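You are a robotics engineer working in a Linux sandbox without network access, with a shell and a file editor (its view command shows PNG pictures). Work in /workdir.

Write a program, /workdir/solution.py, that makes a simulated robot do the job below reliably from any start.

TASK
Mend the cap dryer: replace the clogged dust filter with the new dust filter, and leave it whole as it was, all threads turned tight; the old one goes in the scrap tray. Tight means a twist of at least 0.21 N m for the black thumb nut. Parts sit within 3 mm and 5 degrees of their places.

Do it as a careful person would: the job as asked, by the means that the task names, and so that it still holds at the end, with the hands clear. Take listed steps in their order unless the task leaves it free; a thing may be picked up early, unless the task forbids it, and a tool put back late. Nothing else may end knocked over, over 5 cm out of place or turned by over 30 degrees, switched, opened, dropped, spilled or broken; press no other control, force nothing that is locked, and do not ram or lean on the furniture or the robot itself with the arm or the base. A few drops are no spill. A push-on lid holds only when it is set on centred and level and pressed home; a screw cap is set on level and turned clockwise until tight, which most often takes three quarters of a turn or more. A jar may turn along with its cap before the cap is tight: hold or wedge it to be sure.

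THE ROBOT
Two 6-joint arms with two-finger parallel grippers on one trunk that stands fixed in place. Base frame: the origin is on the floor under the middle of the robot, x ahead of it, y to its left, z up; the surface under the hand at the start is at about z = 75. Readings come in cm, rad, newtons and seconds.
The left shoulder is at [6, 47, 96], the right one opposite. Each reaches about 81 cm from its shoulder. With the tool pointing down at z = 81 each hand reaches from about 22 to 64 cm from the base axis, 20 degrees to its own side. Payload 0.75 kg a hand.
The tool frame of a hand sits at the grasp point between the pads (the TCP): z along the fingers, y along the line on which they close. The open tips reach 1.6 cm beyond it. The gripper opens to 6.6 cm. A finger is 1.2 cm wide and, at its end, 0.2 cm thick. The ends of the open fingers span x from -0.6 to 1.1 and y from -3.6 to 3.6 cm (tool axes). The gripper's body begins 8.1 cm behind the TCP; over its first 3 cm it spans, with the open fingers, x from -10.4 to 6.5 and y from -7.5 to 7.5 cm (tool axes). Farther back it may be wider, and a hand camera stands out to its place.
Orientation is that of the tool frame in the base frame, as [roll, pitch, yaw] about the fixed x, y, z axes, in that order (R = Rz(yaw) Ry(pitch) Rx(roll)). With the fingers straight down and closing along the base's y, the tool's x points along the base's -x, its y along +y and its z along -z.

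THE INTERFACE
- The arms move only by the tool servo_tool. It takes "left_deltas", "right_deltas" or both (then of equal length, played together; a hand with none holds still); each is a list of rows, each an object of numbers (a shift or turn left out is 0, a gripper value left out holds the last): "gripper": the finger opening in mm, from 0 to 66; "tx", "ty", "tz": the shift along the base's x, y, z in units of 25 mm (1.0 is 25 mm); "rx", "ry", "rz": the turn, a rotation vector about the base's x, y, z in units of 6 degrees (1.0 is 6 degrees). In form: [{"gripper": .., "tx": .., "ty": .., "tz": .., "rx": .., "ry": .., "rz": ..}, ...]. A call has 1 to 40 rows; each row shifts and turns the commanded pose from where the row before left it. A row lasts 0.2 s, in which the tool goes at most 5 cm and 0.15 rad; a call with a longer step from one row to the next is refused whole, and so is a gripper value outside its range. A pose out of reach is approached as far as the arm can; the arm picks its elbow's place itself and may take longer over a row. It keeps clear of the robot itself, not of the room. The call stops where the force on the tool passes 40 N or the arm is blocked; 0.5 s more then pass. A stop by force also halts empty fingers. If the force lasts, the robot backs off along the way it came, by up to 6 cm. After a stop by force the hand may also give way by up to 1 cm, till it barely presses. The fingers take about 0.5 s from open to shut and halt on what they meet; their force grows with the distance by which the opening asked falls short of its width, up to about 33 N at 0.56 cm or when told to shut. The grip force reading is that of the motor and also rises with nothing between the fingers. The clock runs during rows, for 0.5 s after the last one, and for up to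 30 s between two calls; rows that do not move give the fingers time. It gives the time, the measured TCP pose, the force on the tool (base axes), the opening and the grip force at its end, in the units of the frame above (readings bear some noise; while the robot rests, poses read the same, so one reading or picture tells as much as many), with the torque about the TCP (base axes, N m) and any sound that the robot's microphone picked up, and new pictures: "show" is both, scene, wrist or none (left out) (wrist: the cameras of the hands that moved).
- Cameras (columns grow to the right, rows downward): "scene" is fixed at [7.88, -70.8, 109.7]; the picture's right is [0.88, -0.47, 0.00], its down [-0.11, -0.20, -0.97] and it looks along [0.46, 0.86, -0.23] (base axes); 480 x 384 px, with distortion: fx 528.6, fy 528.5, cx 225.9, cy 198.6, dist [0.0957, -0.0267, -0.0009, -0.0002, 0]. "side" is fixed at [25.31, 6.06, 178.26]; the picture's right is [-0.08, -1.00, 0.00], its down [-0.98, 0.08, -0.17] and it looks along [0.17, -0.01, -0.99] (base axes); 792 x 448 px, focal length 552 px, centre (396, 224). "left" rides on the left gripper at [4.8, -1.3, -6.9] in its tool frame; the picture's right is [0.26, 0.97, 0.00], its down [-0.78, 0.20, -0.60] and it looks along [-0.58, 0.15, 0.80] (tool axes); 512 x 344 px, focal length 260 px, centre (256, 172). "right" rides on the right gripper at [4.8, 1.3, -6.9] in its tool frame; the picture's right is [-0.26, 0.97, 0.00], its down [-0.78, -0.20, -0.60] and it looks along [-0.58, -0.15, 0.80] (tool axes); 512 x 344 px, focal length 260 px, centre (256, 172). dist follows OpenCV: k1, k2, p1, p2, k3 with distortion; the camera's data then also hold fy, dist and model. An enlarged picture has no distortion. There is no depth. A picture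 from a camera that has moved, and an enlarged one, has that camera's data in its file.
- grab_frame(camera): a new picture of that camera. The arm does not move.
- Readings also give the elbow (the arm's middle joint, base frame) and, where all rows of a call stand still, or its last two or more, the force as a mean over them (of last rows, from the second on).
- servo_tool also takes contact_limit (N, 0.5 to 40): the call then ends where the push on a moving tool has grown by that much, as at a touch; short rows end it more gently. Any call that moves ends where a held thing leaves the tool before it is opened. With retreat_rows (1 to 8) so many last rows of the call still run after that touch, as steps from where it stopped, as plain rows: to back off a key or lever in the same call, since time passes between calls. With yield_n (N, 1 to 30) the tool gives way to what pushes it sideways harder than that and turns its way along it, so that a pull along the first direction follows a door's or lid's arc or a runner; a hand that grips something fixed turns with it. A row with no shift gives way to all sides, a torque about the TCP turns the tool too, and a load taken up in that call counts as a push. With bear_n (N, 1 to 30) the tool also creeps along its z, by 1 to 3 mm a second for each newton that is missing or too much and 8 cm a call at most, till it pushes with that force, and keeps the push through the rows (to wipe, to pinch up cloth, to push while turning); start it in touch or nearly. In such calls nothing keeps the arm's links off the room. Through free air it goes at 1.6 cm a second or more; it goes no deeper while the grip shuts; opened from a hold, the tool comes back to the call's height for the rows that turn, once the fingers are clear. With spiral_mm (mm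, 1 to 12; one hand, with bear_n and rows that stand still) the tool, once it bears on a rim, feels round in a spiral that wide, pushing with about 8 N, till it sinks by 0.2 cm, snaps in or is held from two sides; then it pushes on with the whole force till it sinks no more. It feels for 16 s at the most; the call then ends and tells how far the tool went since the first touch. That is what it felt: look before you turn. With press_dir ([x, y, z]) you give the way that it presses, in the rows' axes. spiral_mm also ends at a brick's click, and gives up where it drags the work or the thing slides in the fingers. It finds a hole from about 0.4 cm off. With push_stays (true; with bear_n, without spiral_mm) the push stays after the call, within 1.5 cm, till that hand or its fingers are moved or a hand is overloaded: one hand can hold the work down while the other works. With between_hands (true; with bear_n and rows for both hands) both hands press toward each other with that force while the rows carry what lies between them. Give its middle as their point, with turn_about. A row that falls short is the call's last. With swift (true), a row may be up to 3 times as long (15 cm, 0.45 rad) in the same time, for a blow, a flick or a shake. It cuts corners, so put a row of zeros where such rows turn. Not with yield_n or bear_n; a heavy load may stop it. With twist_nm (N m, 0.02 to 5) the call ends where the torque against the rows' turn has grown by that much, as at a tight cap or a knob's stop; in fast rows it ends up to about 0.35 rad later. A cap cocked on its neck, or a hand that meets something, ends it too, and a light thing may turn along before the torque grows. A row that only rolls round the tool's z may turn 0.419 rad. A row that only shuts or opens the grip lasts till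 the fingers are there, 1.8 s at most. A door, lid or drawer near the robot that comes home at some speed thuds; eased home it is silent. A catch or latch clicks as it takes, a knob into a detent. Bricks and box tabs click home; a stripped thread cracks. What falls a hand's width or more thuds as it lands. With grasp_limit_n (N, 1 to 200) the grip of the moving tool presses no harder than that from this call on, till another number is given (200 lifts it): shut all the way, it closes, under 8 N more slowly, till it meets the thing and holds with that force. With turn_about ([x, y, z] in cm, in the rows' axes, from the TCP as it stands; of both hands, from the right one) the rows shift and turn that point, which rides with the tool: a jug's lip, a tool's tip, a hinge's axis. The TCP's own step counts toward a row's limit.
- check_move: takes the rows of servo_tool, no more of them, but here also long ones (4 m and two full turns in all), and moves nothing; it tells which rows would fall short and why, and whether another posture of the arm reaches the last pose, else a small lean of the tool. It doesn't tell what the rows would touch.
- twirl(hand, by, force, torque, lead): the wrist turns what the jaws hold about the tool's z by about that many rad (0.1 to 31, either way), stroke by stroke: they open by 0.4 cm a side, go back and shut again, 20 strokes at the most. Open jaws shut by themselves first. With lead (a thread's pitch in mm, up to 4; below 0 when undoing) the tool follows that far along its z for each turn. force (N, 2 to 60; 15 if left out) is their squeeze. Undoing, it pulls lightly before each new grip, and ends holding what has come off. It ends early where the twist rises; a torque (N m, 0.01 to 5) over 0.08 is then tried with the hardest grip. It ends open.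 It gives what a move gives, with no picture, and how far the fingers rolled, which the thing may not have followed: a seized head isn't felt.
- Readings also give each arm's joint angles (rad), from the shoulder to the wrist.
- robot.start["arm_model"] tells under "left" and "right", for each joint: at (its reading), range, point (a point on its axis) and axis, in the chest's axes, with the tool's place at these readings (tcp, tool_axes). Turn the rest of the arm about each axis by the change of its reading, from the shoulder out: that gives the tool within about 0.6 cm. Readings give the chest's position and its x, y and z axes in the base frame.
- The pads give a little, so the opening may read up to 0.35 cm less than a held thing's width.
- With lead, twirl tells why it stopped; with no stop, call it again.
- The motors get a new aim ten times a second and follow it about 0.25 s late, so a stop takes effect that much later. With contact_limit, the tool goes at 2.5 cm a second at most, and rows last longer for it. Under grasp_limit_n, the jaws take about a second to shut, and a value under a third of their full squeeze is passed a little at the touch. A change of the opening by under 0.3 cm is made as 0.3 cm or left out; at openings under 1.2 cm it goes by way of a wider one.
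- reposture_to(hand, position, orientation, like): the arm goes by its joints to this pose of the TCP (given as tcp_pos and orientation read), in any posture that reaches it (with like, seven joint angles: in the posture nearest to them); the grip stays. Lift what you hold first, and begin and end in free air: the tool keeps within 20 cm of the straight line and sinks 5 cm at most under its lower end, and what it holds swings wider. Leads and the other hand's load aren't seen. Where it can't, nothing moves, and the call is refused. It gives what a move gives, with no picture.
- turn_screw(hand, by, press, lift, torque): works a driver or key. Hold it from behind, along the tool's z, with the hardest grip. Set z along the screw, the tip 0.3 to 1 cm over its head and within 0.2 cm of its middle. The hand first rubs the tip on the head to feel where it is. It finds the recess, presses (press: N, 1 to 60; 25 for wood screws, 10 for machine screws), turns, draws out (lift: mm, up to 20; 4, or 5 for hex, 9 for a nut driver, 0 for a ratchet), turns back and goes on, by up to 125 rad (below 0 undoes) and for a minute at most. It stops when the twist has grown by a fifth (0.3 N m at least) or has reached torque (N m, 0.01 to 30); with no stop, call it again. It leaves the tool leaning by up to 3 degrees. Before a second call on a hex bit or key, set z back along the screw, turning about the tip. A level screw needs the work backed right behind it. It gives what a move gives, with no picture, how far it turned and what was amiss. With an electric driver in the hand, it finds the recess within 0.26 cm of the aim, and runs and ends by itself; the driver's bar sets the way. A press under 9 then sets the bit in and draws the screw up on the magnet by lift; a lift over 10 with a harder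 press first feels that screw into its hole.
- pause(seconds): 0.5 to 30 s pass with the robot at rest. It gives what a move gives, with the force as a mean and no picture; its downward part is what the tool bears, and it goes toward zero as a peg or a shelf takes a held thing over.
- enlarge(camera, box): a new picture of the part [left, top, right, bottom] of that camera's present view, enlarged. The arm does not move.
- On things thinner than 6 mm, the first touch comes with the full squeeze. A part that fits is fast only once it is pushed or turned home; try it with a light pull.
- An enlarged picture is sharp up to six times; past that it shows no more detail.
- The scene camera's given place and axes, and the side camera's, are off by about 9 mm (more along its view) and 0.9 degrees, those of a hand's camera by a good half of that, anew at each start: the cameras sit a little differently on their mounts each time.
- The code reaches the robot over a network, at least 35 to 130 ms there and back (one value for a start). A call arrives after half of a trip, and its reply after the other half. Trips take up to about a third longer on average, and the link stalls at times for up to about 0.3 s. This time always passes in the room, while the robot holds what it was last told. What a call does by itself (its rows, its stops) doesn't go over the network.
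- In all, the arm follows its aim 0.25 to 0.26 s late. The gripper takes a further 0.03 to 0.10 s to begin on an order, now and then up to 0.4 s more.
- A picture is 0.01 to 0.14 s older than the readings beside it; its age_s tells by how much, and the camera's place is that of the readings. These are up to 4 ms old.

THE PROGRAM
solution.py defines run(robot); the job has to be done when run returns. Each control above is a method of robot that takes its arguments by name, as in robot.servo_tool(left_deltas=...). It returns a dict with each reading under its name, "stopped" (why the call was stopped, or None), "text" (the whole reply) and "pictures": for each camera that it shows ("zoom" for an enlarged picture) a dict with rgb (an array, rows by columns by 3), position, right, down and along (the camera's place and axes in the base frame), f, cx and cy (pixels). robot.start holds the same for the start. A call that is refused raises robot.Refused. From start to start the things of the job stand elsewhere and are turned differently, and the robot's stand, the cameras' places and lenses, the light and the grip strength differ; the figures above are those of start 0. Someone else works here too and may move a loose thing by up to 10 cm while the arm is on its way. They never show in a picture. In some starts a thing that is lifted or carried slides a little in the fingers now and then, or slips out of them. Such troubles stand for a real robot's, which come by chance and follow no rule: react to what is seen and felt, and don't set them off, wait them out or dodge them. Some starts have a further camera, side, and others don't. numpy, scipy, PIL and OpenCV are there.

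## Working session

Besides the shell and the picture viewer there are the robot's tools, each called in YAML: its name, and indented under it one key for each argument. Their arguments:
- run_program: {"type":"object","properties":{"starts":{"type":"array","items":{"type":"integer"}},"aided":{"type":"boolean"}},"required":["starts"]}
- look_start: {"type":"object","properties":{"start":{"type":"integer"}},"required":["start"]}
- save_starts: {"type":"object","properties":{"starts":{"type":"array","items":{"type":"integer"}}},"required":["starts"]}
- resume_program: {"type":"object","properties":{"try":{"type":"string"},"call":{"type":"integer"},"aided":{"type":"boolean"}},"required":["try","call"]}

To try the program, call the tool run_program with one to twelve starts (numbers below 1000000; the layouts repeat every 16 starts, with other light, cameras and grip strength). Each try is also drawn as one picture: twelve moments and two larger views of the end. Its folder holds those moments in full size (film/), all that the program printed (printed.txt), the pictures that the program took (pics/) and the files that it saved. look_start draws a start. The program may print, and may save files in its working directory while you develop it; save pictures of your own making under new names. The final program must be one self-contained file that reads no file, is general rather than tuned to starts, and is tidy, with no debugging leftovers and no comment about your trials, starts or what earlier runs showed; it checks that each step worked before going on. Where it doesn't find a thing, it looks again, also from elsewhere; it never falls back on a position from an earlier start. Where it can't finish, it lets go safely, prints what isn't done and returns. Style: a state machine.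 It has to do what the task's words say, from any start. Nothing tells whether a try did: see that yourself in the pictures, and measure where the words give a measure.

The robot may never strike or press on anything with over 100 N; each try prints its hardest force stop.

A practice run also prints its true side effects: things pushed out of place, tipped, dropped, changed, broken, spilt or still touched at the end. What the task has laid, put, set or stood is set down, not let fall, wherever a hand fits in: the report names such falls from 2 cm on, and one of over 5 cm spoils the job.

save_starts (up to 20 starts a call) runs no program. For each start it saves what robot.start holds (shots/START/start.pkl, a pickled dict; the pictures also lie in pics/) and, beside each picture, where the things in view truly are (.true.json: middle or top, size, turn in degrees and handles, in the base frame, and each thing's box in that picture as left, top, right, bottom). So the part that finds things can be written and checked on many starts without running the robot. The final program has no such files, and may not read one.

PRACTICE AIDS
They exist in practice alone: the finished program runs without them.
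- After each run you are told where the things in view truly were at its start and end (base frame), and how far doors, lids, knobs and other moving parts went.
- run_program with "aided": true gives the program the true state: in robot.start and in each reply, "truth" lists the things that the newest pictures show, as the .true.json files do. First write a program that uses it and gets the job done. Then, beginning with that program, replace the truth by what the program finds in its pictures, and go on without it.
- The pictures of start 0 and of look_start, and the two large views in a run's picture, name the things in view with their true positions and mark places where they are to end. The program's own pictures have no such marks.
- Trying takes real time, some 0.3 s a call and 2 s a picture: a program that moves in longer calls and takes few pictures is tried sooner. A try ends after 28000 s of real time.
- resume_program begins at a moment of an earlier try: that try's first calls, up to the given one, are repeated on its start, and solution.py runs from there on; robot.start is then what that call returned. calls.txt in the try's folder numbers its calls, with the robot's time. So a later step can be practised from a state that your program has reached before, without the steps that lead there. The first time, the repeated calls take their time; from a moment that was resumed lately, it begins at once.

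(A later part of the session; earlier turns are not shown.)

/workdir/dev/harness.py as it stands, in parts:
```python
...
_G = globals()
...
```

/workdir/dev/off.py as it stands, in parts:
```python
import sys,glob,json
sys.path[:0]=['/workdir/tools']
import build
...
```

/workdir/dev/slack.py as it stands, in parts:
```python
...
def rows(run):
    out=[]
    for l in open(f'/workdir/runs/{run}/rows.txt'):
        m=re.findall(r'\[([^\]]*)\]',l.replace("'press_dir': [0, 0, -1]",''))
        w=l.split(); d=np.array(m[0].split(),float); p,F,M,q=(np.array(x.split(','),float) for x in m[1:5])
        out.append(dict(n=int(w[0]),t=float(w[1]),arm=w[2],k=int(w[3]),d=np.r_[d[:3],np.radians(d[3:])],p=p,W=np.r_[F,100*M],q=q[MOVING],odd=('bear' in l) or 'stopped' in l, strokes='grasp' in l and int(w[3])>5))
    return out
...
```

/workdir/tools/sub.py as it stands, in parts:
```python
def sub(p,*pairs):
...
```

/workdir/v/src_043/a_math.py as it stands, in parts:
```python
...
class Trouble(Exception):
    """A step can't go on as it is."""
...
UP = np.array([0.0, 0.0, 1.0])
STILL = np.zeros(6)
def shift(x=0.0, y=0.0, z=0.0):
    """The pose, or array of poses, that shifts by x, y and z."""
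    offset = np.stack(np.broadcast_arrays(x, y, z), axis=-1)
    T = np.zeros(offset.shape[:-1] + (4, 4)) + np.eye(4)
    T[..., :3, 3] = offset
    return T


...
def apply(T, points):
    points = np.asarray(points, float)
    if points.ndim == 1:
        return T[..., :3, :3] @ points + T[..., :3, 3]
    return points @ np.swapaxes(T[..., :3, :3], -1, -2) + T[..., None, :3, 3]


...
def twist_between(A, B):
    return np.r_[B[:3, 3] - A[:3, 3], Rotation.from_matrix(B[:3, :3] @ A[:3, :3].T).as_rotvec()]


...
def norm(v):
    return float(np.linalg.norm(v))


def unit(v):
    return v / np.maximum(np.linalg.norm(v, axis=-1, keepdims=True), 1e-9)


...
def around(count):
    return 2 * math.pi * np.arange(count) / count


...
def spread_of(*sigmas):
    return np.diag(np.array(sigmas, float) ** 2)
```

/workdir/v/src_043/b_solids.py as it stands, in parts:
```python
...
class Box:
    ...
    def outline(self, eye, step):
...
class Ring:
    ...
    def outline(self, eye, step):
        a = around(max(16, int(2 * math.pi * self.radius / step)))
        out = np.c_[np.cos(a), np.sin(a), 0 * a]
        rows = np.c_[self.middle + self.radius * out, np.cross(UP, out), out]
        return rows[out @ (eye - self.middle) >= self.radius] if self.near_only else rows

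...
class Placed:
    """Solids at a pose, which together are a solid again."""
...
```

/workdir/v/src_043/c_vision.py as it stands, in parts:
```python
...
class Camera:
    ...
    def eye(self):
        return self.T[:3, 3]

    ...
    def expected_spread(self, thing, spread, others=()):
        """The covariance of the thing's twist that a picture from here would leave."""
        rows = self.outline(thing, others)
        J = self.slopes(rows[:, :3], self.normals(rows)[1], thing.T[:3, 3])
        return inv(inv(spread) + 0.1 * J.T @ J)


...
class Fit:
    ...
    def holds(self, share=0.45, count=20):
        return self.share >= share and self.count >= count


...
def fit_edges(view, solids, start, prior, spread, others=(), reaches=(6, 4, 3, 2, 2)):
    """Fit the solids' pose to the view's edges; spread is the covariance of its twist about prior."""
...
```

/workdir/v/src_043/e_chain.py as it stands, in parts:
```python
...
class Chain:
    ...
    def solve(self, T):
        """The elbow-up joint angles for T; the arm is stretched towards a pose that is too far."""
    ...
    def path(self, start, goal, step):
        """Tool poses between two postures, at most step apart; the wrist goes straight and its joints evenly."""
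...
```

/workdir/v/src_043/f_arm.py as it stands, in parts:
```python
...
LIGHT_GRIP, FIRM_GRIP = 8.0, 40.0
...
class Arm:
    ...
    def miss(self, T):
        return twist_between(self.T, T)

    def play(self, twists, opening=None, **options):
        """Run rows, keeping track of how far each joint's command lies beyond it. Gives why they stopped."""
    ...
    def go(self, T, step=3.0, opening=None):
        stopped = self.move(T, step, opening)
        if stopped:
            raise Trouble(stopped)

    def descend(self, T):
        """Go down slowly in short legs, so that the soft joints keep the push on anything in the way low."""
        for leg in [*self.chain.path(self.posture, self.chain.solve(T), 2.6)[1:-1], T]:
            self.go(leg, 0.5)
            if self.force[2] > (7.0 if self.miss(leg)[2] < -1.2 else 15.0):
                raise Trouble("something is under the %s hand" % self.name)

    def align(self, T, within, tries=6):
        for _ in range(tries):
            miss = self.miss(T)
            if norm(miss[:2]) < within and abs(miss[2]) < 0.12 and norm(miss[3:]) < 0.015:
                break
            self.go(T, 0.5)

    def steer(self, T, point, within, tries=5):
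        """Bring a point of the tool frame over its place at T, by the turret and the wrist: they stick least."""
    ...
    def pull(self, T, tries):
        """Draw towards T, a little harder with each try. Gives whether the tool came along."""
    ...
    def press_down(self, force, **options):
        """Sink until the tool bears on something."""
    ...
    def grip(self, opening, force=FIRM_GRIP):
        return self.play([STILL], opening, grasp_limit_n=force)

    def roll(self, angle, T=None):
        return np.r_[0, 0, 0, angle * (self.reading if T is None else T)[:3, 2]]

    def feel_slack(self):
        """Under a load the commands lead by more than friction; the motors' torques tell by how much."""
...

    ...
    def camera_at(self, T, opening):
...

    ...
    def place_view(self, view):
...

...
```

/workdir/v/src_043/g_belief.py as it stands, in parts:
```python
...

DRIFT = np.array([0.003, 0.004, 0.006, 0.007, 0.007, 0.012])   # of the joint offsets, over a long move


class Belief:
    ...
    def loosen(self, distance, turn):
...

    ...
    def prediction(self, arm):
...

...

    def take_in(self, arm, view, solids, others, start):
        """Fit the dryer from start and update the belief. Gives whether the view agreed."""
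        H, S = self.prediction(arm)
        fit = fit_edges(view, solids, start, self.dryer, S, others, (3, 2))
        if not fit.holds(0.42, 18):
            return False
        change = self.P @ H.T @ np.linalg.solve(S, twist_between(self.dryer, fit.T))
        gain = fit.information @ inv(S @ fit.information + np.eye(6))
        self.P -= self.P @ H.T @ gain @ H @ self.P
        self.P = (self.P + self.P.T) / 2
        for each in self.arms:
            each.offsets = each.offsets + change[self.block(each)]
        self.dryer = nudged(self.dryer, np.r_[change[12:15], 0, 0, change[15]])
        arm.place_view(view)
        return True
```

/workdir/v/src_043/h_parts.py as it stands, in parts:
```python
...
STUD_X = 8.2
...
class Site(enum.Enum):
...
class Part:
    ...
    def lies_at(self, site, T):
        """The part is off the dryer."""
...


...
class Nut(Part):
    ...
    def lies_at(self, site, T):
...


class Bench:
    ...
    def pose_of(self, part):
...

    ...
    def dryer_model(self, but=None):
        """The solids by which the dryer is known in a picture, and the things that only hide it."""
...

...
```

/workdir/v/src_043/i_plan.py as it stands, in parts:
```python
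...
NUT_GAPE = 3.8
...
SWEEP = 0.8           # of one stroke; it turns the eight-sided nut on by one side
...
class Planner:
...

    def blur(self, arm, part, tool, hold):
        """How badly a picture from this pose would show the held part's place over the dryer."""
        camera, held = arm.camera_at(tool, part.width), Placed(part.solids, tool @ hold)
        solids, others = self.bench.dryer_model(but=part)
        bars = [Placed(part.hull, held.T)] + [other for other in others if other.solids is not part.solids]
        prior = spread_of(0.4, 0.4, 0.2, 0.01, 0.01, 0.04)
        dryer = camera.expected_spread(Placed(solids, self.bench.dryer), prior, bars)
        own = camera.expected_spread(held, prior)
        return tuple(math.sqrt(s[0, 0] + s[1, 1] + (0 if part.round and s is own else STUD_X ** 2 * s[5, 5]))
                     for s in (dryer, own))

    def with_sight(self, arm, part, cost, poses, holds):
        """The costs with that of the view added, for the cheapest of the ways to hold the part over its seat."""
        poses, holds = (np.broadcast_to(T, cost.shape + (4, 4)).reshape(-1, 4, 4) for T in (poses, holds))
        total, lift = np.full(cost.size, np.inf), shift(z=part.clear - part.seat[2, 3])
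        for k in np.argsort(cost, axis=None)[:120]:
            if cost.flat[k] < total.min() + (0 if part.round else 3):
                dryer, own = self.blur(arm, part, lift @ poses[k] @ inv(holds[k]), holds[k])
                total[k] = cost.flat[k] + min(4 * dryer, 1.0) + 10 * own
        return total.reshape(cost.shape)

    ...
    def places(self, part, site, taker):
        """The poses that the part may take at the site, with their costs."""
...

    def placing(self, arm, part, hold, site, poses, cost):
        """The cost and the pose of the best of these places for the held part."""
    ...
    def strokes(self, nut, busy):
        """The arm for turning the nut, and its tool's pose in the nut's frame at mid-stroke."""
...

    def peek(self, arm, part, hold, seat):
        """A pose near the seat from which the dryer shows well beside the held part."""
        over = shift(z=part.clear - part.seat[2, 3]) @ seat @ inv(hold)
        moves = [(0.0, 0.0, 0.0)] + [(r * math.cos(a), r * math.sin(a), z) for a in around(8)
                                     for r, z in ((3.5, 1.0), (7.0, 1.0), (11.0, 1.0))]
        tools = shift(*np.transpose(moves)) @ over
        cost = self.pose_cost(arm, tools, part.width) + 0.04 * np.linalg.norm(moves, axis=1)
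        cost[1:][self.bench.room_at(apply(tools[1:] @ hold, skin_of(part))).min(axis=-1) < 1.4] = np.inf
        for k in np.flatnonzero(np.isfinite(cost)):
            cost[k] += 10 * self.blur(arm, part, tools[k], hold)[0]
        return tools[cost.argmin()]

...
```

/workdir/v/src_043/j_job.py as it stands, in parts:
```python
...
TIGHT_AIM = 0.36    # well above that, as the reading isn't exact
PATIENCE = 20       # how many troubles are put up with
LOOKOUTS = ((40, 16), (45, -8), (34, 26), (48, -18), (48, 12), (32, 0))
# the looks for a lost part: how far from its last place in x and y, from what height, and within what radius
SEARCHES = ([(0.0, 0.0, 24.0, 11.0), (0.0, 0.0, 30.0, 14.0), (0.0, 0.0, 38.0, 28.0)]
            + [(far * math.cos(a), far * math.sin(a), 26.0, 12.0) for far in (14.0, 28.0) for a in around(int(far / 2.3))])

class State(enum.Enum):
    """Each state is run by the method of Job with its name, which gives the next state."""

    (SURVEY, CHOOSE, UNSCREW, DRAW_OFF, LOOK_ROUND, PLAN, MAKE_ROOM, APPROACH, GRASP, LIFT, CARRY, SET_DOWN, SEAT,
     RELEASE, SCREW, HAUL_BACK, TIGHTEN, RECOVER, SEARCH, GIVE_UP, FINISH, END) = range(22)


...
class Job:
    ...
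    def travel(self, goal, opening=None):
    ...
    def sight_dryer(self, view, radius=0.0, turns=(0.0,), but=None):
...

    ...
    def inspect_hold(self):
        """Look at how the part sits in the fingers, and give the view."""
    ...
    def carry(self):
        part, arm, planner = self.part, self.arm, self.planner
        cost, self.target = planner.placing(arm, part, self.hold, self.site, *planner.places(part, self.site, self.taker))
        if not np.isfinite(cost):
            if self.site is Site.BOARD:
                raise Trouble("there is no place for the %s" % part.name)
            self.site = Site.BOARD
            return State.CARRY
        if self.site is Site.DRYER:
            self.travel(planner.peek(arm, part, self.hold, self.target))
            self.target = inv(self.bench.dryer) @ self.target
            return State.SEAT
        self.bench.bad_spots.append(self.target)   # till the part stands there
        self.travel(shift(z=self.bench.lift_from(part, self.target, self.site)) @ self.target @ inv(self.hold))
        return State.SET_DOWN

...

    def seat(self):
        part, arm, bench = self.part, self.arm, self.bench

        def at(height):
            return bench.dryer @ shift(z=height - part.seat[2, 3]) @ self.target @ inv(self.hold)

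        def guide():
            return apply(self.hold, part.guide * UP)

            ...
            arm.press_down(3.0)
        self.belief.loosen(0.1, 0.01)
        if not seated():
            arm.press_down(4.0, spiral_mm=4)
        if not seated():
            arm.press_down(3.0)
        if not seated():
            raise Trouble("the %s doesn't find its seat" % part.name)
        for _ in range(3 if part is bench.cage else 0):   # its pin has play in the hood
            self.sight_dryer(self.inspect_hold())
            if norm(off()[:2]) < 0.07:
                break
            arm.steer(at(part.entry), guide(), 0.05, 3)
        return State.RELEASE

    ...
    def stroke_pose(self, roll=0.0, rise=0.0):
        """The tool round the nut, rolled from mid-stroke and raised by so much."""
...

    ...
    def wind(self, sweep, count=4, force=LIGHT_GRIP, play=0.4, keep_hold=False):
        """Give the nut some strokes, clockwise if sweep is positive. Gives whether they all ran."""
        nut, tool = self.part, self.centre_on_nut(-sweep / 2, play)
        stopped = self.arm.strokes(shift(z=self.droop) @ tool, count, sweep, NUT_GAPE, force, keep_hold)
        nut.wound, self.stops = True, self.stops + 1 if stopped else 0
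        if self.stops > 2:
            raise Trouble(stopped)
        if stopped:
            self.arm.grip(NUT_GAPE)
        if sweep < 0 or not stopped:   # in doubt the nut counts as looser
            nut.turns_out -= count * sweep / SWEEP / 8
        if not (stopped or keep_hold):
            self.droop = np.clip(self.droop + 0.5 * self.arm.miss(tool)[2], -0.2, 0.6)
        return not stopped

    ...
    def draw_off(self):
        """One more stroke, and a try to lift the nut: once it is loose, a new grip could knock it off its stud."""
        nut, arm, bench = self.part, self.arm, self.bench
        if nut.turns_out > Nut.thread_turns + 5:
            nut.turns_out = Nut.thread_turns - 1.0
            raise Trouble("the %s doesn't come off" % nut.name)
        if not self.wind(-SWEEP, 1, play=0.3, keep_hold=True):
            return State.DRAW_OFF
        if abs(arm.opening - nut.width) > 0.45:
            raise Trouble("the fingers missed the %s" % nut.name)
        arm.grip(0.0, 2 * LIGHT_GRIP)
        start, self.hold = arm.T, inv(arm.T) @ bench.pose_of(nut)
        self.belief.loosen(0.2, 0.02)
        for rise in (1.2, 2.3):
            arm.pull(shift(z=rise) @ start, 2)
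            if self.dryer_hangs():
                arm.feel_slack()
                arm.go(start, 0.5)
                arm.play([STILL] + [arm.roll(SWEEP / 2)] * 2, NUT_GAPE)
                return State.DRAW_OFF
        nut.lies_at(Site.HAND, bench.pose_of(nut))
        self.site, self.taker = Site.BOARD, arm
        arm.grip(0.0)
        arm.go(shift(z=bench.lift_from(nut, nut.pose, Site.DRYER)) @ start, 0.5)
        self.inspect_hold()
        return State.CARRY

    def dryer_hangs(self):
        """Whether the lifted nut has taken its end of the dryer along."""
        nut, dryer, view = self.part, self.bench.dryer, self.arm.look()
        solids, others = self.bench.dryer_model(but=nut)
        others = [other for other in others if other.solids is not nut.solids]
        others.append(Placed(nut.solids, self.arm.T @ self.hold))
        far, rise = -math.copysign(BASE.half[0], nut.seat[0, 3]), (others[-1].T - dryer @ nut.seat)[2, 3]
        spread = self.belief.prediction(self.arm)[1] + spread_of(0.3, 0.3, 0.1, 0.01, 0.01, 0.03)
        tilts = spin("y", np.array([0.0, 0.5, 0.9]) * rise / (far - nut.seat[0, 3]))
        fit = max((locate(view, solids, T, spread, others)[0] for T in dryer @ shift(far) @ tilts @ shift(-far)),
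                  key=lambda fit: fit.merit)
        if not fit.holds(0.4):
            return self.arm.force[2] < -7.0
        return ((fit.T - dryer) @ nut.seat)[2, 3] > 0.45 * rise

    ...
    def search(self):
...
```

```bash
cd /workdir && cat tools/sub.py tools/build.py; sed -n 275,293p src/j_job.py; grep -h "SEAT.*nut" runs/043_start139/log.txt runs/041_start117/log.txt runs/043_start134/log.txt; grep -n "SEAT air\|CARRY air" runs/043_start134/log.txt | head -8; for s in 119 129 134; do grep -m1 -B14 -A8 "held thing left" runs/043_start$s/log.txt | cut -c1-170; echo; done
```

```text
def sub(p,*pairs):
    p='/workdir/'+p; s=open(p).read()
    for a,b in pairs:
        if isinstance(a,tuple):
            i=s.index(a[0]); j=s.index(a[1],i); s=s[:i]+b+s[j:]
        else:
            assert s.count(a)==1,(p,a,s.count(a)); s=s.replace(a,b)
    open(p,'w').write(s)
import glob,sys
def source(): return '\n\n'.join(open(f).read() for f in sorted(glob.glob('/workdir/src/*.py')))
if __name__=='__main__':
    s=source()
    for extra in sys.argv[1:]:
        s+='\n\n'+(open(extra).read() if extra.endswith('.py') else extra+'\n')
    open('/workdir/solution.py','w').write(s); compile(s,'solution.py','exec'); print(len(s.split('\n')),'lines')
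            return State.SCREW if site is Site.DRYER else State.UNSCREW
        return State.LOOK_ROUND

    def look_round(self):
        """See to the hood: the close views don't show it, and it is tall enough to be in the gripper's way."""
        hood, used = self.bench.hood, []
        if hood.site is Site.BOARD and self.part is not hood:
            for height in (34.0, 38.0):
                view = self.look_from_above(hood.pose[:2, 3], height, used, either_arm=True)
                self.sight_dryer(view, 3.0)
                if hood in self.find_bulky_parts(view):
                    break
        elif self.steps[0] == (self.bench.cage, Site.DRYER):
            offs = [self.hood_offset(self.look_from_above(self.bench.dryer[:2, 3], 31.0, used)) for _ in range(2)]
            # the cage has play in the hood and the hood on its studs, so the cage is aimed between the two middles
            hood.seat[:2, 3] = np.mean(offs, axis=0)
            self.bench.cage.seat[:2, 3] = 0.35 * hood.seat[:2, 3]
        return State.PLAN

866 t=1595 real=1811 SEAT second thumb nut 
885 t=1630 real=1860 SEAT second thumb nut 
942 t=1734 real=1978 SEAT second thumb nut 
1132 t=2097 real=2424 SEAT first thumb nut 
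688 t=1332 real=1114 SEAT second thumb nut 
194:664 t=1139 real=1616 CARRY air hood 
368:953 t=1579 real=2087 CARRY air hood 
369:956 t=1586 real=2095 SEAT air hood 
374:961 t=1590 real=2104 CARRY air hood 
375:962 t=1593 real=2107 SEAT air hood 
380:967 t=1597 real=2114 CARRY air hood 
398:1003 t=1649 real=2175 CARRY air hood 
399:1006 t=1658 real=2184 SEAT air hood 
    wind [-0.8]  out 1.69 rise 0.06 nut-axis [-0.05 -0.16 -0.33] [ 0.04 -0.1   0.2 ] droop 0.37 t 220 
    wind [-0.8]  out 2.19 rise 0.15 nut-axis [ 0.28 -0.04  0.  ] [ 0.28 -0.04  0.  ] droop 0.40 t 234 
    wind [-0.8]  out 2.69 rise 0.19 nut-axis [-0.04 -0.15  0.12] [-0.04 -0.15  0.12] droop 0.41 t 249 
    wind [-0.8]  out 3.19 rise 0.22 nut-axis [-0.08 -0.25  0.04] [-0.08 -0.25  0.04] droop 0.33 t 263 
    wind [-0.8]  out 3.69 rise 0.28 nut-axis [-0.05 -0.34 -0.09] [-0.05 -0.34 -0.09] droop 0.39 t 277 
    wind [-0.8]  out 4.19 rise 0.36 nut-axis [ 0.05 -0.06  0.21] [ 0.05 -0.06  0.21] droop 0.34 t 291 
    wind [-0.8]  out 4.69 rise 0.39 nut-axis [ 0.12 -0.22 -0.04] [ 0.12 -0.22 -0.04] droop 0.35 t 306 
    wind [-0.8]  out 5.19 rise 0.42 nut-axis [-0.18  0.02  0.03] [-0.04 -0.36 -0.02] droop 0.39 t 323 
    wind [-0.8]  out 5.69 rise 0.48 nut-axis [ 0.17 -0.33  0.16] [ 0.17 -0.33  0.16] droop 0.35 t 338 
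130 t=338 real=430 DRAW_OFF first thumb nut 
    wind [-0.8  1. ] {'play': 0.3, 'keep_hold': True} out 5.81 rise 0.54 nut-axis [-0.03 -0.18 -0.  ] [-0.03 -0.18 -0.  ] droop 0.35 t 343 
    138 hangs True rise 0.82 ['0.72/57 d=0.74', '0.76/59 d=0.74', '0.77/60 d=0.74'] Fz -7.7
140 t=352 real=455 DRAW_OFF first thumb nut 
    wind [-0.8  1. ] {'play': 0.3, 'keep_hold': True} out 5.94 rise 0.55 nut-axis [-0.06  0.12  0.09] [ 0.1  -0.19  0.03] droop 0.35 t 359 
    ! call 147 stopped in row 3 (left hand): the held thing left the tool; the commanded pose is now the measured one []
147 t=363 real=469 RECOVER first thumb nut !!!!!! stopped in row 3 (left hand): the held thing left the tool; the commanded pose is now the measured one
149 t=366 real=471 SEARCH first thumb nut 
    154 sight ok 0.84/116 tool rel [-0.2   0.02  0.23] [ 0.1  0.6 -0.5] dryer [36.8   8.18 75.9 ] 85.1 off [-0.2 -0.2 -0.   0.9 -1.2  0. ]
    154 find_loose 0.00/0 [0. 0. 0.] [0. 0. 0.] at [54.06 28.53 75.8 ] tilt 0.0 0.5s
    154 find_loose 0.00/0 [0. 0. 0.] [0. 0. 0.] at [54.06 28.53 75.8 ] tilt 0.0 1.2s
    154 <genexpr> 0.84/49 [-0.01  0.03  0.17] [ 0.2 -0.4 -0. ] at [36.09  0.03 82.62] tilt 0.4 0.3s
    154 <genexpr> 0.63/38 [ 0.27 -0.05 -0.39] [-0.4 -0.9  0. ] at [36.36 -0.05 83.56] tilt 0.9 0.4s
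154 t=374 real=494 CHOOSE first thumb nut 

    wind [-0.8]  out 1.69 rise 0.23 nut-axis [-0.06 -0.14  0.02] [-0.06 -0.14  0.02] droop 0.47 t 225 
    wind [-0.8]  out 2.19 rise 0.31 nut-axis [-0.28 -0.1  -0.05] [-0.28 -0.1  -0.05] droop 0.42 t 239 
    wind [-0.8]  out 2.69 rise 0.36 nut-axis [-0.45 -0.03 -0.05] [-0.45 -0.03 -0.05] droop 0.29 t 253 
    wind [-0.8]  out 3.19 rise 0.41 nut-axis [-0.41 -0.2  -0.22] [-0.25  0.08  0.04] droop 0.48 t 269 
    wind [-0.8]  out 3.69 rise 0.46 nut-axis [-0.03  0.09  0.41] [-0.28 -0.33  0.06] droop 0.54 t 286 
    wind [-0.8]  out 4.19 rise 0.53 nut-axis [ 0.05 -0.    0.17] [ 0.01 -0.39  0.06] droop 0.60 t 302 
    wind [-0.8]  out 4.69 rise 0.56 nut-axis [-0.34 -0.17  0.32] [ 0.01 -0.29 -0.06] droop 0.60 t 319 
    wind [-0.8]  out 5.19 rise 0.59 nut-axis [-0.59  0.27  0.22] [-0.15  0.02 -0.17] droop 0.52 t 336 
    wind [-0.8]  out 5.69 rise 0.66 nut-axis [ 0.1   0.04 -0.12] [-0.26 -0.27  0.49] droop 0.56 t 353 
144 t=353 real=422 DRAW_OFF first thumb nut 
    wind [-0.8  1. ] {'play': 0.3, 'keep_hold': True} out 5.81 rise 0.70 nut-axis [-0.41  0.04  0.11] [-0.19 -0.09  0.03] droop 0.56 t 359 
    152 hangs True rise 1.05 ['0.73/58 d=1.21', '0.74/58 d=1.20', '0.72/56 d=1.20'] Fz -9.4
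154 t=368 real=447 DRAW_OFF first thumb nut 
    wind [-0.8  1. ] {'play': 0.3, 'keep_hold': True} out 5.94 rise 0.55 nut-axis [-0.29  0.34  0.36] [-0.21 -0.14  0.15] droop 0.56 t 376 
    ! call 161 stopped in row 1 (left hand): the held thing left the tool; the commanded pose is now the measured one []
    164 hangs False rise 1.58 ['0.76/79 d=-0.15', '0.66/69 d=0.10', '0.45/42 d=0.77'] Fz -3.4
    168 hangs False rise 2.16 ['0.78/77 d=-0.10', '0.79/77 d=-0.10', '0.36/31 d=1.20'] Fz -5.1
172 t=389 real=476 RECOVER first thumb nut !!!!!! the first thumb nut isn't in the fingers
174 t=392 real=478 SEARCH first thumb nut 
    179 sight ok 0.79/143 tool rel [-0.42  0.11  0.33] [ 0.1  0.5 -1.6] dryer [46.24 11.97 75.9 ] 95.8 off [-0.9 -0.5  0.2  2.7 -2.1  0.7]
    179 find_loose 0.80/144 [-0.06 -0.27  0.11] [ 0.1 -0.4  0.6] at [29.9   4.63 75.91] tilt 0.4 0.6s
    179 <genexpr> 0.89/47 [-0.04  0.04  0.09] [ 0.1 -0.5 -0. ] at [47.03  3.85 82.61] tilt 0.5 0.2s
    179 <genexpr> 0.49/27 [ 0.17  0.08 -0.41] [-0.4  0.   0. ] at [47.24  3.89 83.62] tilt 0.4 0.3s

    strokes right lean 17
    72 sight ok 0.83/131 tool rel [ 0.05 -0.16  0.  ] [0.  0.2 0.1] dryer [49.    9.41 75.93] 85.6 off [ 1.1 -0.   0.2 -2.7  0.1  1.9]
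    75 sight ok 0.82/141 tool rel [ 0.05 -0.02  0.01] [ 0.   0.4 -0.1] dryer [48.88  9.22 75.94] 85.5 off [ 1.1 -0.4  0.8 -3.1  0.2  2.3]
    wind [-0.4  3.  40.   0. ]  out 0.19 rise 0.00 nut-axis [ 0.32  0.08 -0.14] [ 0.01 -0.04 -0.09] droop 0.01 t 155 
    wind [-0.8]  out 0.69 rise 0.06 nut-axis [-0.13  0.01 -0.53] [ 0.07 -0.05 -0.04] droop 0.35 t 178 
    wind [-0.8]  out 1.19 rise 0.12 nut-axis [ 0.22 -0.15  0.76] [ 0.05 -0.15 -0.14] droop 0.60 t 194 
    wind [-0.8]  out 1.69 rise 0.11 nut-axis [-0.04 -0.59  0.58] [-0.08 -0.35  0.21] droop 0.38 t 210 
    wind [-0.8]  out 2.19 rise 0.09 nut-axis [-0.32 -0.25 -0.42] [-0.22 -0.05  0.12] droop 0.58 t 226 
    wind [-0.8]  out 2.69 rise 0.13 nut-axis [-0.36 -0.65  0.47] [-0.16 -0.27  0.09] droop 0.49 t 243 
    wind [-0.8]  out 3.19 rise 0.19 nut-axis [-0.61 -0.68 -0.05] [-0.08 -0.29  0.14] droop 0.16 t 258 
    wind [-0.8]  out 3.69 rise 0.22 nut-axis [-0.37 -0.33 -0.59] [-0.17 -0.41 -0.14] droop 0.19 t 275 
    wind [-0.8]  out 4.19 rise 0.25 nut-axis [ 0.11 -0.34  0.19] [ 0.11 -0.34  0.19] droop 0.26 t 289 
    wind [-0.8]  out 4.69 rise 0.31 nut-axis [-0.13 -0.32  0.27] [-0.13 -0.32  0.27] droop 0.25 t 303 
    wind [-0.8]  out 5.19 rise 0.33 nut-axis [-0.28 -0.5   0.04] [-0.28 -0.5   0.04] droop 0.41 t 317 
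    ! call 144 stopped in row 6 (right hand): the held thing left the tool; the commanded pose is now the measured one []
    wind [-0.8]  out 5.69 rise 0.40 nut-axis [-0.23 -0.42  0.42] [-0.11 -0.12  0.14] droop 0.41 t 326 STOPPED
145 t=326 real=457 DRAW_OFF first thumb nut 
    wind [-0.8  1. ] {'play': 0.3, 'keep_hold': True} out 5.81 rise 0.39 nut-axis [-0.   -0.16  0.29] [-0.   -0.16  0.29] droop 0.41 t 336 
    156 hangs True rise 0.89 ['0.78/72 d=0.87', '0.81/72 d=0.92', '0.85/73 d=0.93'] Fz -10.7
158 t=343 real=488 DRAW_OFF first thumb nut 
    wind [-0.8  1. ] {'play': 0.3, 'keep_hold': True} out 5.94 rise 0.42 nut-axis [ 0.43 -0.34  0.52] [-0.08 -0.12  0.  ] droop 0.41 t 351 
    ! call 164 stopped in row 1 (right hand): the held thing left the tool; the commanded pose is now the measured one []
    167 hangs False rise 0.91 ['0.87/86 d=0.04', '0.83/83 d=0.06', '0.74/73 d=0.11'] Fz -5.2
```

```bash
cd /workdir && for a in "119 131 147" "129 145 161" "134 146 164"; do set -- $a; awk -v a=$2 -v b=$3 '$1>=a && $1<=b' runs/043_start$1/rows.txt | sed 's/ M .* w / w /; s/ q \[[^]]*\]//' | cut -c1-200; echo; done; cat > /tmp/c5.py <<'EOF'
import glob,re,numpy as np
# z change in single keep-hold strokes
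for f in sorted(glob.glob('/workdir/runs/04[13]_*/rows.txt')):
    L=[l for l in open(f)]; out=[]
    for a,b,c in zip(L,L[1:],L[2:]):
        p=b.split()
        if p[3]=='6' and "'grasp_limit_n': 8.0" in b:
            z=lambda l: float(re.search(r'\| \[([^\]]*)\]',l).group(1).split(',')[2]); w=lambda l: float(re.search(r' w (\S+)',l).group(1))
            out.append('%+.2f(%.2f)'%(z(b)-z(a),w(c)))
    print(f.split('/')[3],' '.join(out))
EOF
python3 /tmp/c5.py
```

```text
131 338.4 l 1 [0. 0. 0. 0. 0. 0.]   | [36.17, 0.32, 84.48] F [0.2, -1.6, 0.5] w 3.74 
133 343.0 l 6 [ 0.01 -0.07  0.43 -3.5  -7.   45.45] 0.0 {'grasp_limit_n': 8.0} | [36.08, 0.24, 84.26] F [-3.0, 5.0, -0.3] w 2.62 
134 344.3 l 1 [0. 0. 0. 0. 0. 0.] 0.0 {'grasp_limit_n': 16.0} | [35.98, 0.27, 84.34] F [-8.0, 13.9, -1.4] w 2.62 
135 345.4 l 3 [-0.05 -0.07  1.74 -0.2  -0.22 -0.26]   | [36.01, 0.53, 84.99] F [6.1, -10.7, -9.1] w 2.62 
136 346.6 l 2 [ 0.01 -0.35  0.52 -0.95 -0.58 -0.47]   | [36.25, 0.54, 85.15] F [6.5, -9.4, -10.4] w 2.62 
137 347.4 l 1 [0. 0. 0. 0. 0. 0.]   | [36.29, 0.53, 85.16] F [7.9, -11.5, -7.7] w 2.62 
139 350.4 l 2 [-0.53  0.35 -3.16  1.82  1.31 -0.09]   | [35.81, 0.13, 84.39] F [2.7, -5.0, -1.3] w 2.62 
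140 352.2 l 3 [  0.     0.     0.     3.5    7.47 -45.09] 38.0  | [35.63, 0.14, 84.39] F [-10.1, 16.1, -0.7] w 3.81 
141 353.0 l 1 [0. 0. 0. 0. 0. 0.]   | [35.63, 0.12, 84.41] F [-9.1, 14.9, -0.7] w 3.81 
143 355.8 l 1 [ 0.5  -0.03  1.05 -1.88 -0.15 -0.14]   | [36.03, 0.32, 84.12] F [9.1, -14.0, -2.6] w 3.81 
144 356.5 l 1 [-0.05 -0.2   0.37 -0.72 -0.34  0.23]   | [35.98, 0.12, 84.47] F [11.5, -19.8, -2.1] w 3.81 
145 359.4 l 6 [ 0.    0.14 -0.72 -1.75 -6.03 45.25] 0.0 {'grasp_limit_n': 8.0} | [35.83, 0.05, 85.06] F [-4.9, 5.9, 0.7] w 2.55 
146 360.6 l 1 [0. 0. 0. 0. 0. 0.] 0.0 {'grasp_limit_n': 16.0} | [35.83, 0.05, 85.07] F [-9.8, 17.4, -0.6] w 2.52 
147 362.6 l 3 [ 0.04 -0.23  1.9  -0.66 -0.48 -0.27]   | [36.11, -0.11, 86.07] F [6.7, -12.3, 0.5] w 0.0 stopped in row 3 (left hand): the held thing left the tool; the commanded pose is now the measur

145 354.1 l 1 [0. 0. 0. 0. 0. 0.]   | [46.28, 4.27, 84.36] F [10.3, -12.7, 0.2] w 3.85 
147 356.6 l 1 [ 0.25 -0.16 -0.51 -0.59 -0.34  0.57]   | [46.48, 4.14, 84.43] F [-9.8, 11.6, -1.5] w 3.85 
148 359.4 l 6 [-0.07  0.03  0.59 -8.5  -6.29 44.73] 0.0 {'grasp_limit_n': 8.0} | [46.27, 4.11, 84.57] F [-2.1, 2.1, -0.5] w 2.66 
149 360.8 l 1 [0. 0. 0. 0. 0. 0.] 0.0 {'grasp_limit_n': 16.0} | [46.27, 4.1, 84.54] F [-1.3, 2.0, -0.6] w 2.63 
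150 362.0 l 3 [-0.01 -0.15  1.94 -0.49 -0.42 -0.13]   | [46.55, 4.45, 85.59] F [-14.0, 18.8, -9.2] w 2.65 
151 362.8 l 1 [0. 0. 0. 0. 0. 0.]   | [46.56, 4.45, 85.6] F [-14.2, 17.5, -9.4] w 2.65 
153 366.3 l 3 [-0.57 -0.18 -2.01  0.31  0.27 -0.92]   | [46.16, 4.0, 84.52] F [13.9, -17.7, 2.9] w 2.63 
154 367.7 l 3 [  0.     0.     0.     8.77   6.94 -44.45] 38.0  | [45.85, 3.96, 84.15] F [-1.8, 1.7, -2.6] w 3.83 
155 368.5 l 1 [0. 0. 0. 0. 0. 0.]   | [45.85, 3.95, 84.17] F [-1.2, 0.9, -2.2] w 3.83 
157 371.6 l 2 [ 0.62  0.02  0.82 -1.04 -0.65 -0.46]   | [46.45, 3.96, 84.73] F [8.7, -11.2, -1.1] w 3.83 
158 372.4 l 1 [-0.21  0.03 -0.5   0.41  0.23 -0.03]   | [46.36, 4.04, 84.34] F [8.7, -10.9, -2.4] w 3.83 
159 373.3 l 1 [-0.06  0.12 -0.56  0.57  0.39  0.34]   | [46.3, 4.1, 84.37] F [-7.2, 8.7, -1.6] w 3.83 
160 376.1 l 6 [-0.06 -0.07  0.56 -8.32 -6.22 44.5 ] 0.0 {'grasp_limit_n': 8.0} | [46.18, 3.82, 85.24] F [-7.6, 9.0, 1.2] w 2.45 
161 377.4 l 1 [0. 0. 0. 0. 0. 0.] 0.0 {'grasp_limit_n': 16.0} | [45.44, 3.04, 85.44] F [-7.7, 9.1, -0.9] w 0.0 stopped in row 1 (left hand): the held thing left the tool; the commanded pose is now the

146 326.3 r 1 [0. 0. 0. 0. 0. 0.]   | [46.97, 0.51, 85.26] F [8.0, 8.8, 0.0] w 3.74 
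148 330.0 r 7 [  0.64  -1.13  -1.53   2.55   9.93 -33.73]   | [47.76, -0.37, 84.83] F [-0.1, -0.8, 3.6] w 3.74 
149 330.8 r 1 [-0.23  0.23  0.32  1.21  0.45  0.43]   | [47.43, -0.26, 84.39] F [5.4, 6.7, 0.9] w 3.74 
150 331.5 r 1 [0. 0. 0. 0. 0. 0.]   | [47.42, -0.29, 84.28] F [6.4, 7.3, 2.2] w 3.74 
152 336.1 r 6 [  0.16   0.27   1.11  -5.44 -13.76  43.6 ] 0.0 {'grasp_limit_n': 8.0} | [47.16, -0.42, 84.64] F [0.0, -1.3, -4.4] w 2.64 
153 336.9 r 1 [0. 0. 0. 0. 0. 0.] 0.0 {'grasp_limit_n': 16.0} | [47.14, -0.43, 84.63] F [-13.3, -13.1, -7.1] w 2.62 
154 338.1 r 3 [ 0.27  0.09  2.14  0.64 -0.74 -0.12]   | [46.92, -0.11, 85.47] F [-8.1, -7.0, -11.0] w 2.64 
155 338.8 r 1 [0. 0. 0. 0. 0. 0.]   | [46.9, -0.1, 85.53] F [-8.4, -7.0, -10.7] w 2.64 
157 341.6 r 2 [-0.43 -0.75 -3.86 -2.08  1.83 -0.21]   | [47.18, -0.48, 84.59] F [5.0, 4.8, 11.2] w 2.62 
158 343.1 r 3 [  0.     0.     0.     4.47  13.11 -43.7 ] 38.0  | [47.34, -0.84, 84.06] F [-11.6, -11.5, 1.3] w 3.82 
159 343.8 r 1 [0. 0. 0. 0. 0. 0.]   | [47.35, -0.82, 84.07] F [-12.4, -13.7, -0.2] w 3.82 
161 346.7 r 2 [ 0.01  0.6   1.29  1.6  -2.35 -0.88]   | [47.25, -0.31, 83.64] F [16.0, 16.5, -3.4] w 3.82 
162 347.7 r 2 [ 0.07 -0.11  0.89  0.6  -0.24 -0.07]   | [47.21, -0.32, 84.57] F [14.7, 16.7, -2.4] w 3.82 
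163 351.1 r 6 [ -0.11  -0.01  -0.73  -6.84 -12.55  43.75] 0.0 {'grasp_limit_n': 8.0} | [46.85, -0.16, 85.26] F [-13.3, -12.6, 2.2] w 2.16 
164 352.1 r 1 [0. 0. 0. 0. 0. 0.] 0.0 {'grasp_limit_n': 16.0} | [46.74, -0.06, 85.29] F [-1.4, -1.4, 4.2] w 1.63 stopped in row 1 (right hand): the held thing left the tool; the commanded pose is now 

041_start112 -0.01(2.65) +0.85(2.58) +0.35(2.80) +0.00(2.80) +0.27(2.80) -0.10(2.62) +0.07(2.62) +0.02(2.62) +0.25(2.73) +0.26(2.62) +0.25(2.62) +1.36(2.52) +0.21(2.55) -0.03(2.55) -0.01(2.55)
041_start115 +0.04(2.55) +0.15(2.55) +0.28(2.55) -0.02(2.52) +0.00(2.55) -0.14(2.55) +0.17(2.58)
041_start116 +0.08(2.54) +0.10(2.57) +0.09(2.57) +0.19(2.51) -0.01(2.59) -0.11(2.59) +0.05(2.54)
041_start117 +0.10(2.61) -0.15(2.58) +0.94(2.52) +0.13(2.55) -0.06(2.58) +0.22(2.55) +0.18(2.52)
043_start119 -0.22(2.62) +0.59(2.52) +0.71(2.52) +0.03(2.55) -0.07(2.55) +0.07(2.52)
043_start121 +0.02(2.53) -0.26(2.53) +0.17(2.52) -0.04(2.56) -0.16(2.55) +0.20(2.52)
043_start127 +0.05(2.58) +0.21(2.58) -0.08(2.58) +0.08(2.52) -0.07(2.58) -0.02(2.58) +0.07(2.55)
043_start129 +0.14(2.63) +0.87(0.00) +0.25(2.63) -0.03(2.57) +0.07(2.54) +0.05(2.54)
043_start134 +0.36(2.62) +0.69(1.63) +0.09(2.74) +0.16(2.76) -0.78(2.76) +0.08(2.54) +0.36(2.57) -0.01(2.57) +0.11(2.57) -0.59(2.57) +0.39(2.57) +0.16(2.57) +0.17(2.54) +0.10(2.57) +0.48(2.54) +0.15(2.54) -0.25(2.57) +0.38(2.52) +0.08(2.57) +0.00(2.59) +0.05(2.57) +0.16(2.57) +0.18(2.57) +0.01(2.57) +0.17(2.57)
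043_start139 +0.13(2.60) +0.18(2.58) +0.65(2.56) -0.16(2.56) +0.00(2.56) +0.04(2.54) +0.12(2.52)
```

```bash
cd /workdir && cat > /tmp/e1.py <<'EOF'
import sys; sys.path.insert(0,'/workdir/tools')
from sub import sub
sub('src/g_belief.py',
 (('    def take_in(','        self.P -= '),'''    def take_in(self, arm, view, solids, others, start):
        """Fit the dryer from start and update the belief. Gives how many edge samples agreed, or 0 if too few did."""
        H, S = self.prediction(arm)
        trust = np.clip(len(view.outline(Placed(solids, start), others)) / GOOD_VIEW, 0.3, 1.0) ** 2
        fit = fit_edges(view, solids, start, self.dryer, trust * S, others, (3, 2))
        if not fit.holds(0.42, 14):
            return 0
        change = self.P @ H.T @ np.linalg.solve(S, twist_between(self.dryer, fit.T))
        gain = trust * fit.information @ inv(trust * S @ fit.information + np.eye(6))
'''),
 ('''        arm.place_view(view)
        return True''','''        arm.place_view(view)
        return fit.count'''),
 ('''   # of the joint offsets, over a long move
''','''   # of the joint offsets, over a long move
GOOD_VIEW = 45   # edge samples of the dryer; a view with fewer is trusted less
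'''))
sub('src/i_plan.py',
 (('    def blur(','    def with_sight('),'''    def past_held(self, arm, part, tool, hold):
        """The camera with the tool at that pose, the dryer's model, and what hides it."""
        solids, others = self.bench.dryer_model(but=part)
        screens = [Placed(part.hull, tool @ hold)] + [other for other in others if other.solids is not part.solids]
        return arm.camera_at(tool, part.width), Placed(solids, self.bench.dryer), screens

    def blur(self, arm, part, tool, hold):
        """How badly a picture from this pose would show the dryer's place, and that of the held part."""
        camera, model, screens = self.past_held(arm, part, tool, hold)
        prior = spread_of(0.4, 0.4, 0.2, 0.01, 0.01, 0.04)
        dryer = camera.expected_spread(model, prior, screens)
        own = camera.expected_spread(Placed(part.solids, tool @ hold), prior)
        return tuple(math.sqrt(s[0, 0] + s[1, 1] + (0 if part.round and s is own else STUD_X ** 2 * s[5, 5]))
                     for s in (dryer, own))

'''),
 (('    def peek(','        over = '),'''    def peek(self, arm, part, hold, seat, used):
        """A pose near the seat from which the dryer shows well beside the held part, away from the poses used."""
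'''),
 ('''            cost[k] += 10 * self.blur(arm, part, tools[k], hold)[0]
''','''            camera, model, screens = self.past_held(arm, part, tools[k], hold)
            cost[k] += 10 * self.blur(arm, part, tools[k], hold)[0]
            cost[k] += 0.1 * max(GOOD_VIEW - len(camera.outline(model, screens)), 0)
            cost[k] += sum(max(9.0 - norm((tools[k] - T)[:2, 3]), 0) for T in used)
'''))
sub('src/j_job.py',
 ('''SET_DOWN, SEAT,
     RELEASE, SCREW, HAUL_BACK, TIGHTEN, RECOVER, SEARCH, GIVE_UP, FINISH, END) = range(22)''','''SET_DOWN, PEEK,
     SEAT, RELEASE, SCREW, HAUL_BACK, TIGHTEN, RECOVER, SEARCH, GIVE_UP, FINISH, END) = range(23)'''),
 (('SEARCHES = ','\n\n\nclass State'),'''SEARCHES = [(0.0, 0.0, 24.0, 11.0), (0.0, 0.0, 30.0, 14.0), (0.0, 0.0, 38.0, 28.0)] + [
    (far * math.cos(a), far * math.sin(a), 26.0, 12.0) for far, count in ((14, 6), (28, 12)) for a in around(count)]'''),
 ('''        cost, self.target = planner.placing(arm, part, self.hold, self.site, *planner.places(part, self.site, self.taker))
''','''        places = planner.places(part, self.site, self.taker)
        cost, self.target = planner.placing(arm, part, self.hold, self.site, *places)
'''),
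 ('''            self.travel(planner.peek(arm, part, self.hold, self.target))
            self.target = inv(self.bench.dryer) @ self.target
            return State.SEAT
''','''            self.target = inv(self.bench.dryer) @ self.target
            return State.PEEK
'''),
 (('    def seat(self):','        for _ in range(3 if part is bench.cage'),'''    def peek(self):
        """Sight the dryer beside the held part, from further places till enough of it has shown."""
        seen, used = 0, []
        while len(used) < 3 and seen < GOOD_VIEW:
            used.append(self.planner.peek(self.arm, self.part, self.hold, self.bench.dryer @ self.target, used))
            self.travel(used[-1])
            seen += self.sight_dryer(self.inspect_hold(), 2.5)
        if not seen:
            raise Trouble("the dryer can't be made out")
        return State.SEAT

    def seat(self):
        part, arm, bench = self.part, self.arm, self.bench
        inward = unit((arm.chain.shoulder - bench.pose_of(part)[:3, 3]) * (1, 1, 0))

        def at(height):
            return bench.dryer @ shift(z=height - part.seat[2, 3]) @ self.target @ inv(self.hold)

        def guide():
            return apply(self.hold, part.guide * UP)

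        def off():
            return apply(inv(bench.dryer @ part.seat) @ arm.T, guide()) - part.guide * UP

        def seated(within):
            if norm(off()[:2]) > 0.7:
                raise Trouble("the %s has slid off its seat" % part.name)
            return off()[2] < within

        arm.go(at(part.clear), 1.0)
        arm.align(at(part.clear), 0.15, 2)
        arm.descend(at(part.entry + 0.7))
        self.sight_dryer(self.inspect_hold())
        arm.align(at(part.entry + 0.4), 0.2, 2)
        arm.steer(shift(*PRESS_DRIFT * inward) @ at(part.entry), guide(), 0.06)
        arm.press_down(3.0)
        self.belief.loosen(0.1, 0.01)
        sunk = min(0.5 * (part.entry - part.seat[2, 3]), 0.8)
        if not seated(sunk):
            arm.press_down(4.0, spiral_mm=4)
        if not seated(0.3):
            arm.press_down(3.0)
        if not seated(sunk):
            raise Trouble("the %s doesn't find its seat" % part.name)
'''),
 ('''PATIENCE = 20       # how many troubles are put up with
''','''PATIENCE = 20       # how many troubles are put up with
PRESS_DRIFT = 0.15  # as it begins to press down, the soft arm slides a part so far away from its shoulder
'''),
 ('''        stopped = self.arm.strokes(shift(z=self.droop) @ tool, count''','''        stopped = self.arm.strokes(shift(z=self.droop - 0.25 * keep_hold) @ tool, count'''),
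 (('        if abs(arm.opening - nut.width) > 0.45:\n            raise Trouble("the fingers missed','        nut.lies_at(Site.HAND'),'''        if arm.miss(self.stroke_pose(-SWEEP / 2))[2] < -0.45:   # it would slip out of so high a grip
            return self.swing_back()
        arm.grip(0.0, 2 * LIGHT_GRIP)
        if abs(arm.opening - nut.width) > 0.45:
            raise Trouble("the fingers missed the %s" % nut.name)
        start, self.hold = arm.T, inv(arm.T) @ bench.pose_of(nut)
        self.belief.loosen(0.2, 0.02)
        for rise in (1.2, 2.3):
            arm.pull(shift(z=rise) @ start, 2)
            if self.dryer_hangs():
                arm.feel_slack()
                arm.go(start, 0.5)
                return self.swing_back()
'''),
 ('''    def dryer_hangs(self):''','''    def swing_back(self):
        self.arm.play([STILL] + [self.arm.roll(SWEEP / 2)] * 2, NUT_GAPE)
        return State.DRAW_OFF

    def dryer_hangs(self):'''))
EOF
python3 /tmp/e1.py && grep -n "inward = unit((arm" src/j_job.py && sed -i 's/inward = unit((arm.chain.shoulder - bench.pose_of(part)\[:3, 3\]) \* (1, 1, 0))/inward = unit((arm.chain.shoulder - (bench.dryer @ part.seat)[:3, 3]) * (1, 1, 0))/' src/j_job.py && grep -n "inward = unit((arm" src/j_job.py; grep -n "sight_dryer\|take_in" src/*.py | cut -c1-160
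```

```text
399:        inward = unit((arm.chain.shoulder - bench.pose_of(part)[:3, 3]) * (1, 1, 0))
399:        inward = unit((arm.chain.shoulder - (bench.dryer @ part.seat)[:3, 3]) * (1, 1, 0))
src/g_belief.py:63:        return self.take_in(arm, view, solids, others, fit.T)
src/g_belief.py:65:    def take_in(self, arm, view, solids, others, start):
src/j_job.py:98:    def sight_dryer(self, view, radius=0.0, turns=(0.0,), but=None):
src/j_job.py:119:            if not self.belief.take_in(self.arm, view, solids, (), best.T):
src/j_job.py:168:        seen = self.sight_dryer(view, 1.5, but=hood)
src/j_job.py:210:            found = self.sight_dryer(view, radius)
src/j_job.py:251:                if bench.dryer is not None and self.sight_dryer(view, 3.0):
src/j_job.py:285:                self.sight_dryer(view, 3.0)
src/j_job.py:392:            seen += self.sight_dryer(self.inspect_hold(), 2.5)
src/j_job.py:418:        self.sight_dryer(self.inspect_hold())
src/j_job.py:431:            self.sight_dryer(self.inspect_hold())
src/j_job.py:453:        elif not (self.sight_dryer(view, 1.5, but=part) and self.find_on_seat(view, part)):
src/j_job.py:483:        seen = self.sight_dryer(view, 1.2, but=nut)
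src/j_job.py:705:            seen = self.sight_dryer(view, 11.0, wrap(HALF_ROUND, math.pi), but=part)
```

```bash
cd /workdir && cat > dev/x_nut.py <<'EOF'
def PATCH(job, rec):
    seat = Job.seat
    def trials(j):
        for k in range(15):
            _G['PRESS_DRIFT'] = b = (0.15, 0.3, 0.0)[k % 3]
            print('TRIAL', k, b)
            try: seat(j); print('RESULT', b, 'ok')
            except Trouble as t: print('RESULT', b, t)
            j.arm.feel_slack(); j.arm.go(shift(z=2.5) @ j.arm.T, 0.5)
            j.sight_dryer(j.inspect_hold(), 1.5)
        return State.END
    Job.seat = trials
EOF
python3 tools/build.py dev/harness.py dev/x_nut.py "RESUME='/workdir/runs/043_start139/s0866.pkl'"
```

```text
2362 lines
```

resume_program:
  try: "043_start139"
  call: 866

```text
start 139: the program ran to its end; ended at 1750 s after 118 calls; force stops 12, the hardest at 40 N; side effects: dryer nut0 is still touched; picture: runs/044_start139/film.png
truly, at the start (base frame, cm): dryer base middle [52.2, 16.4, 81.5], turned -113.0 degrees; dust filter middle [37.3, 21.3, 77.0], turned -90.0 degrees; air hood middle [52.2, 16.4, 88.0], turned -113.0 degrees; dome cage middle [52.2, 16.4, 93.1], turned -113.0 degrees; black thumb nut middle [55.4, 23.9, 82.5], turned -113.0 degrees; black thumb nut middle [49.0, 8.9, 82.5], turned -113.0 degrees; dryer scrap top [54.7, -15.7, 76.2], turned -159.0 degrees; cap dryer board middle [47.2, 1.3, 75.4], turned -90.0 degrees; scrap tray middle [54.7, -15.7, 77.0], turned -159.0 degrees; box lid middle [61.3, 50.8, 85.0], turned -88.0 degrees; baseball cap middle [64.4, 50.4, 82.4], its own corners [[51.5, 58.4, 78.8], [51.5, 44.1, 77.7], [72.3, 43.0, 81.0], [72.0, 56.6, 83.2]], 71% lying open; baseball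 cap middle [62.2, 51.4, 79.9], its own corners [[47.3, 58.0, 76.5], [48.3, 43.0, 76.3], [69.3, 43.8, 76.5], [75.0, 60.7, 81.2]], 68% lying open; baseball cap middle [61.9, 51.4, 79.6], its own corners [[48.3, 58.6, 75.6], [48.9, 43.2, 75.6], [69.7, 45.3, 76.4], [69.8, 58.8, 76.6]], 70% lying open
truly, at the end (base frame, cm): dryer base middle [51.2, 16.3, 81.7], turned -109.0 degrees; dust filter middle [51.2, 16.3, 82.7], turned -19.0 degrees; air hood middle [51.3, 16.1, 88.2], turned -109.0 degrees; dome cage middle [38.3, -21.2, 79.7], turned 0.0 degrees; black thumb nut middle [53.9, 24.0, 83.4], turned -130.0 degrees; black thumb nut middle [32.6, 28.1, 76.5], turned -62.0 degrees; clogged dust filter middle [54.1, -15.5, 77.4], turned -144.0 degrees; dryer scrap top [54.9, -15.8, 76.2], turned -159.0 degrees; cap dryer board middle [47.5, 1.2, 75.4], turned -90.0 degrees; box lid middle [61.3, 50.8, 85.0], turned -88.0 degrees; baseball cap middle [64.4, 50.4, 82.4], its own corners [[51.5, 58.4, 78.8], [51.5, 44.1, 77.7], [72.3, 43.0, 81.0], [72.0, 56.6, 83.2]], 71% lying open; baseball cap middle [62.2, 51.4, 79.9], its own corners [[47.3, 58.0, 76.5], [48.3, 43.0, 76.3], [69.3, 43.8, 76.5], [75.0, 60.7, 81.2]], 68% lying open; baseball cap middle [61.9, 51.4, 79.6], its own corners [[48.3, 58.6, 75.6], [48.9, 43.2, 75.6], [69.7, 45.3, 76.4], [69.8, 58.8, 76.6]], 70% lying open; storage box middle [61.3, 50.8, 80.0], turned -88.0 degrees; cap dryer leaflet middle [79.7, 5.5, 88.3], turned -93.0 degrees; scrap tray middle [54.9, -15.8, 77.0], turned -159.0 degrees
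truly, parts that move: lint roller roll turns from 0 (shut) to 360 (open) degrees: 0 at the start, 0 to 0 on the way, 0 at the end
    984 inspect_hold 0.97/58 [ 0.02  0.01 -0.09] [-0.2 -0.3  0. ] at [53.15 24.58 82.78] tilt 0.6 0.3s
    984 sight ok 0.67/57 tool rel [ 0.28 -0.63 -0.06] [-0.6 -0.1 -0.7] dryer [50.8  16.64 75.87] 71.3 off [-0.4 -0.2  0.3 -0.5  1.3  2.7]
```

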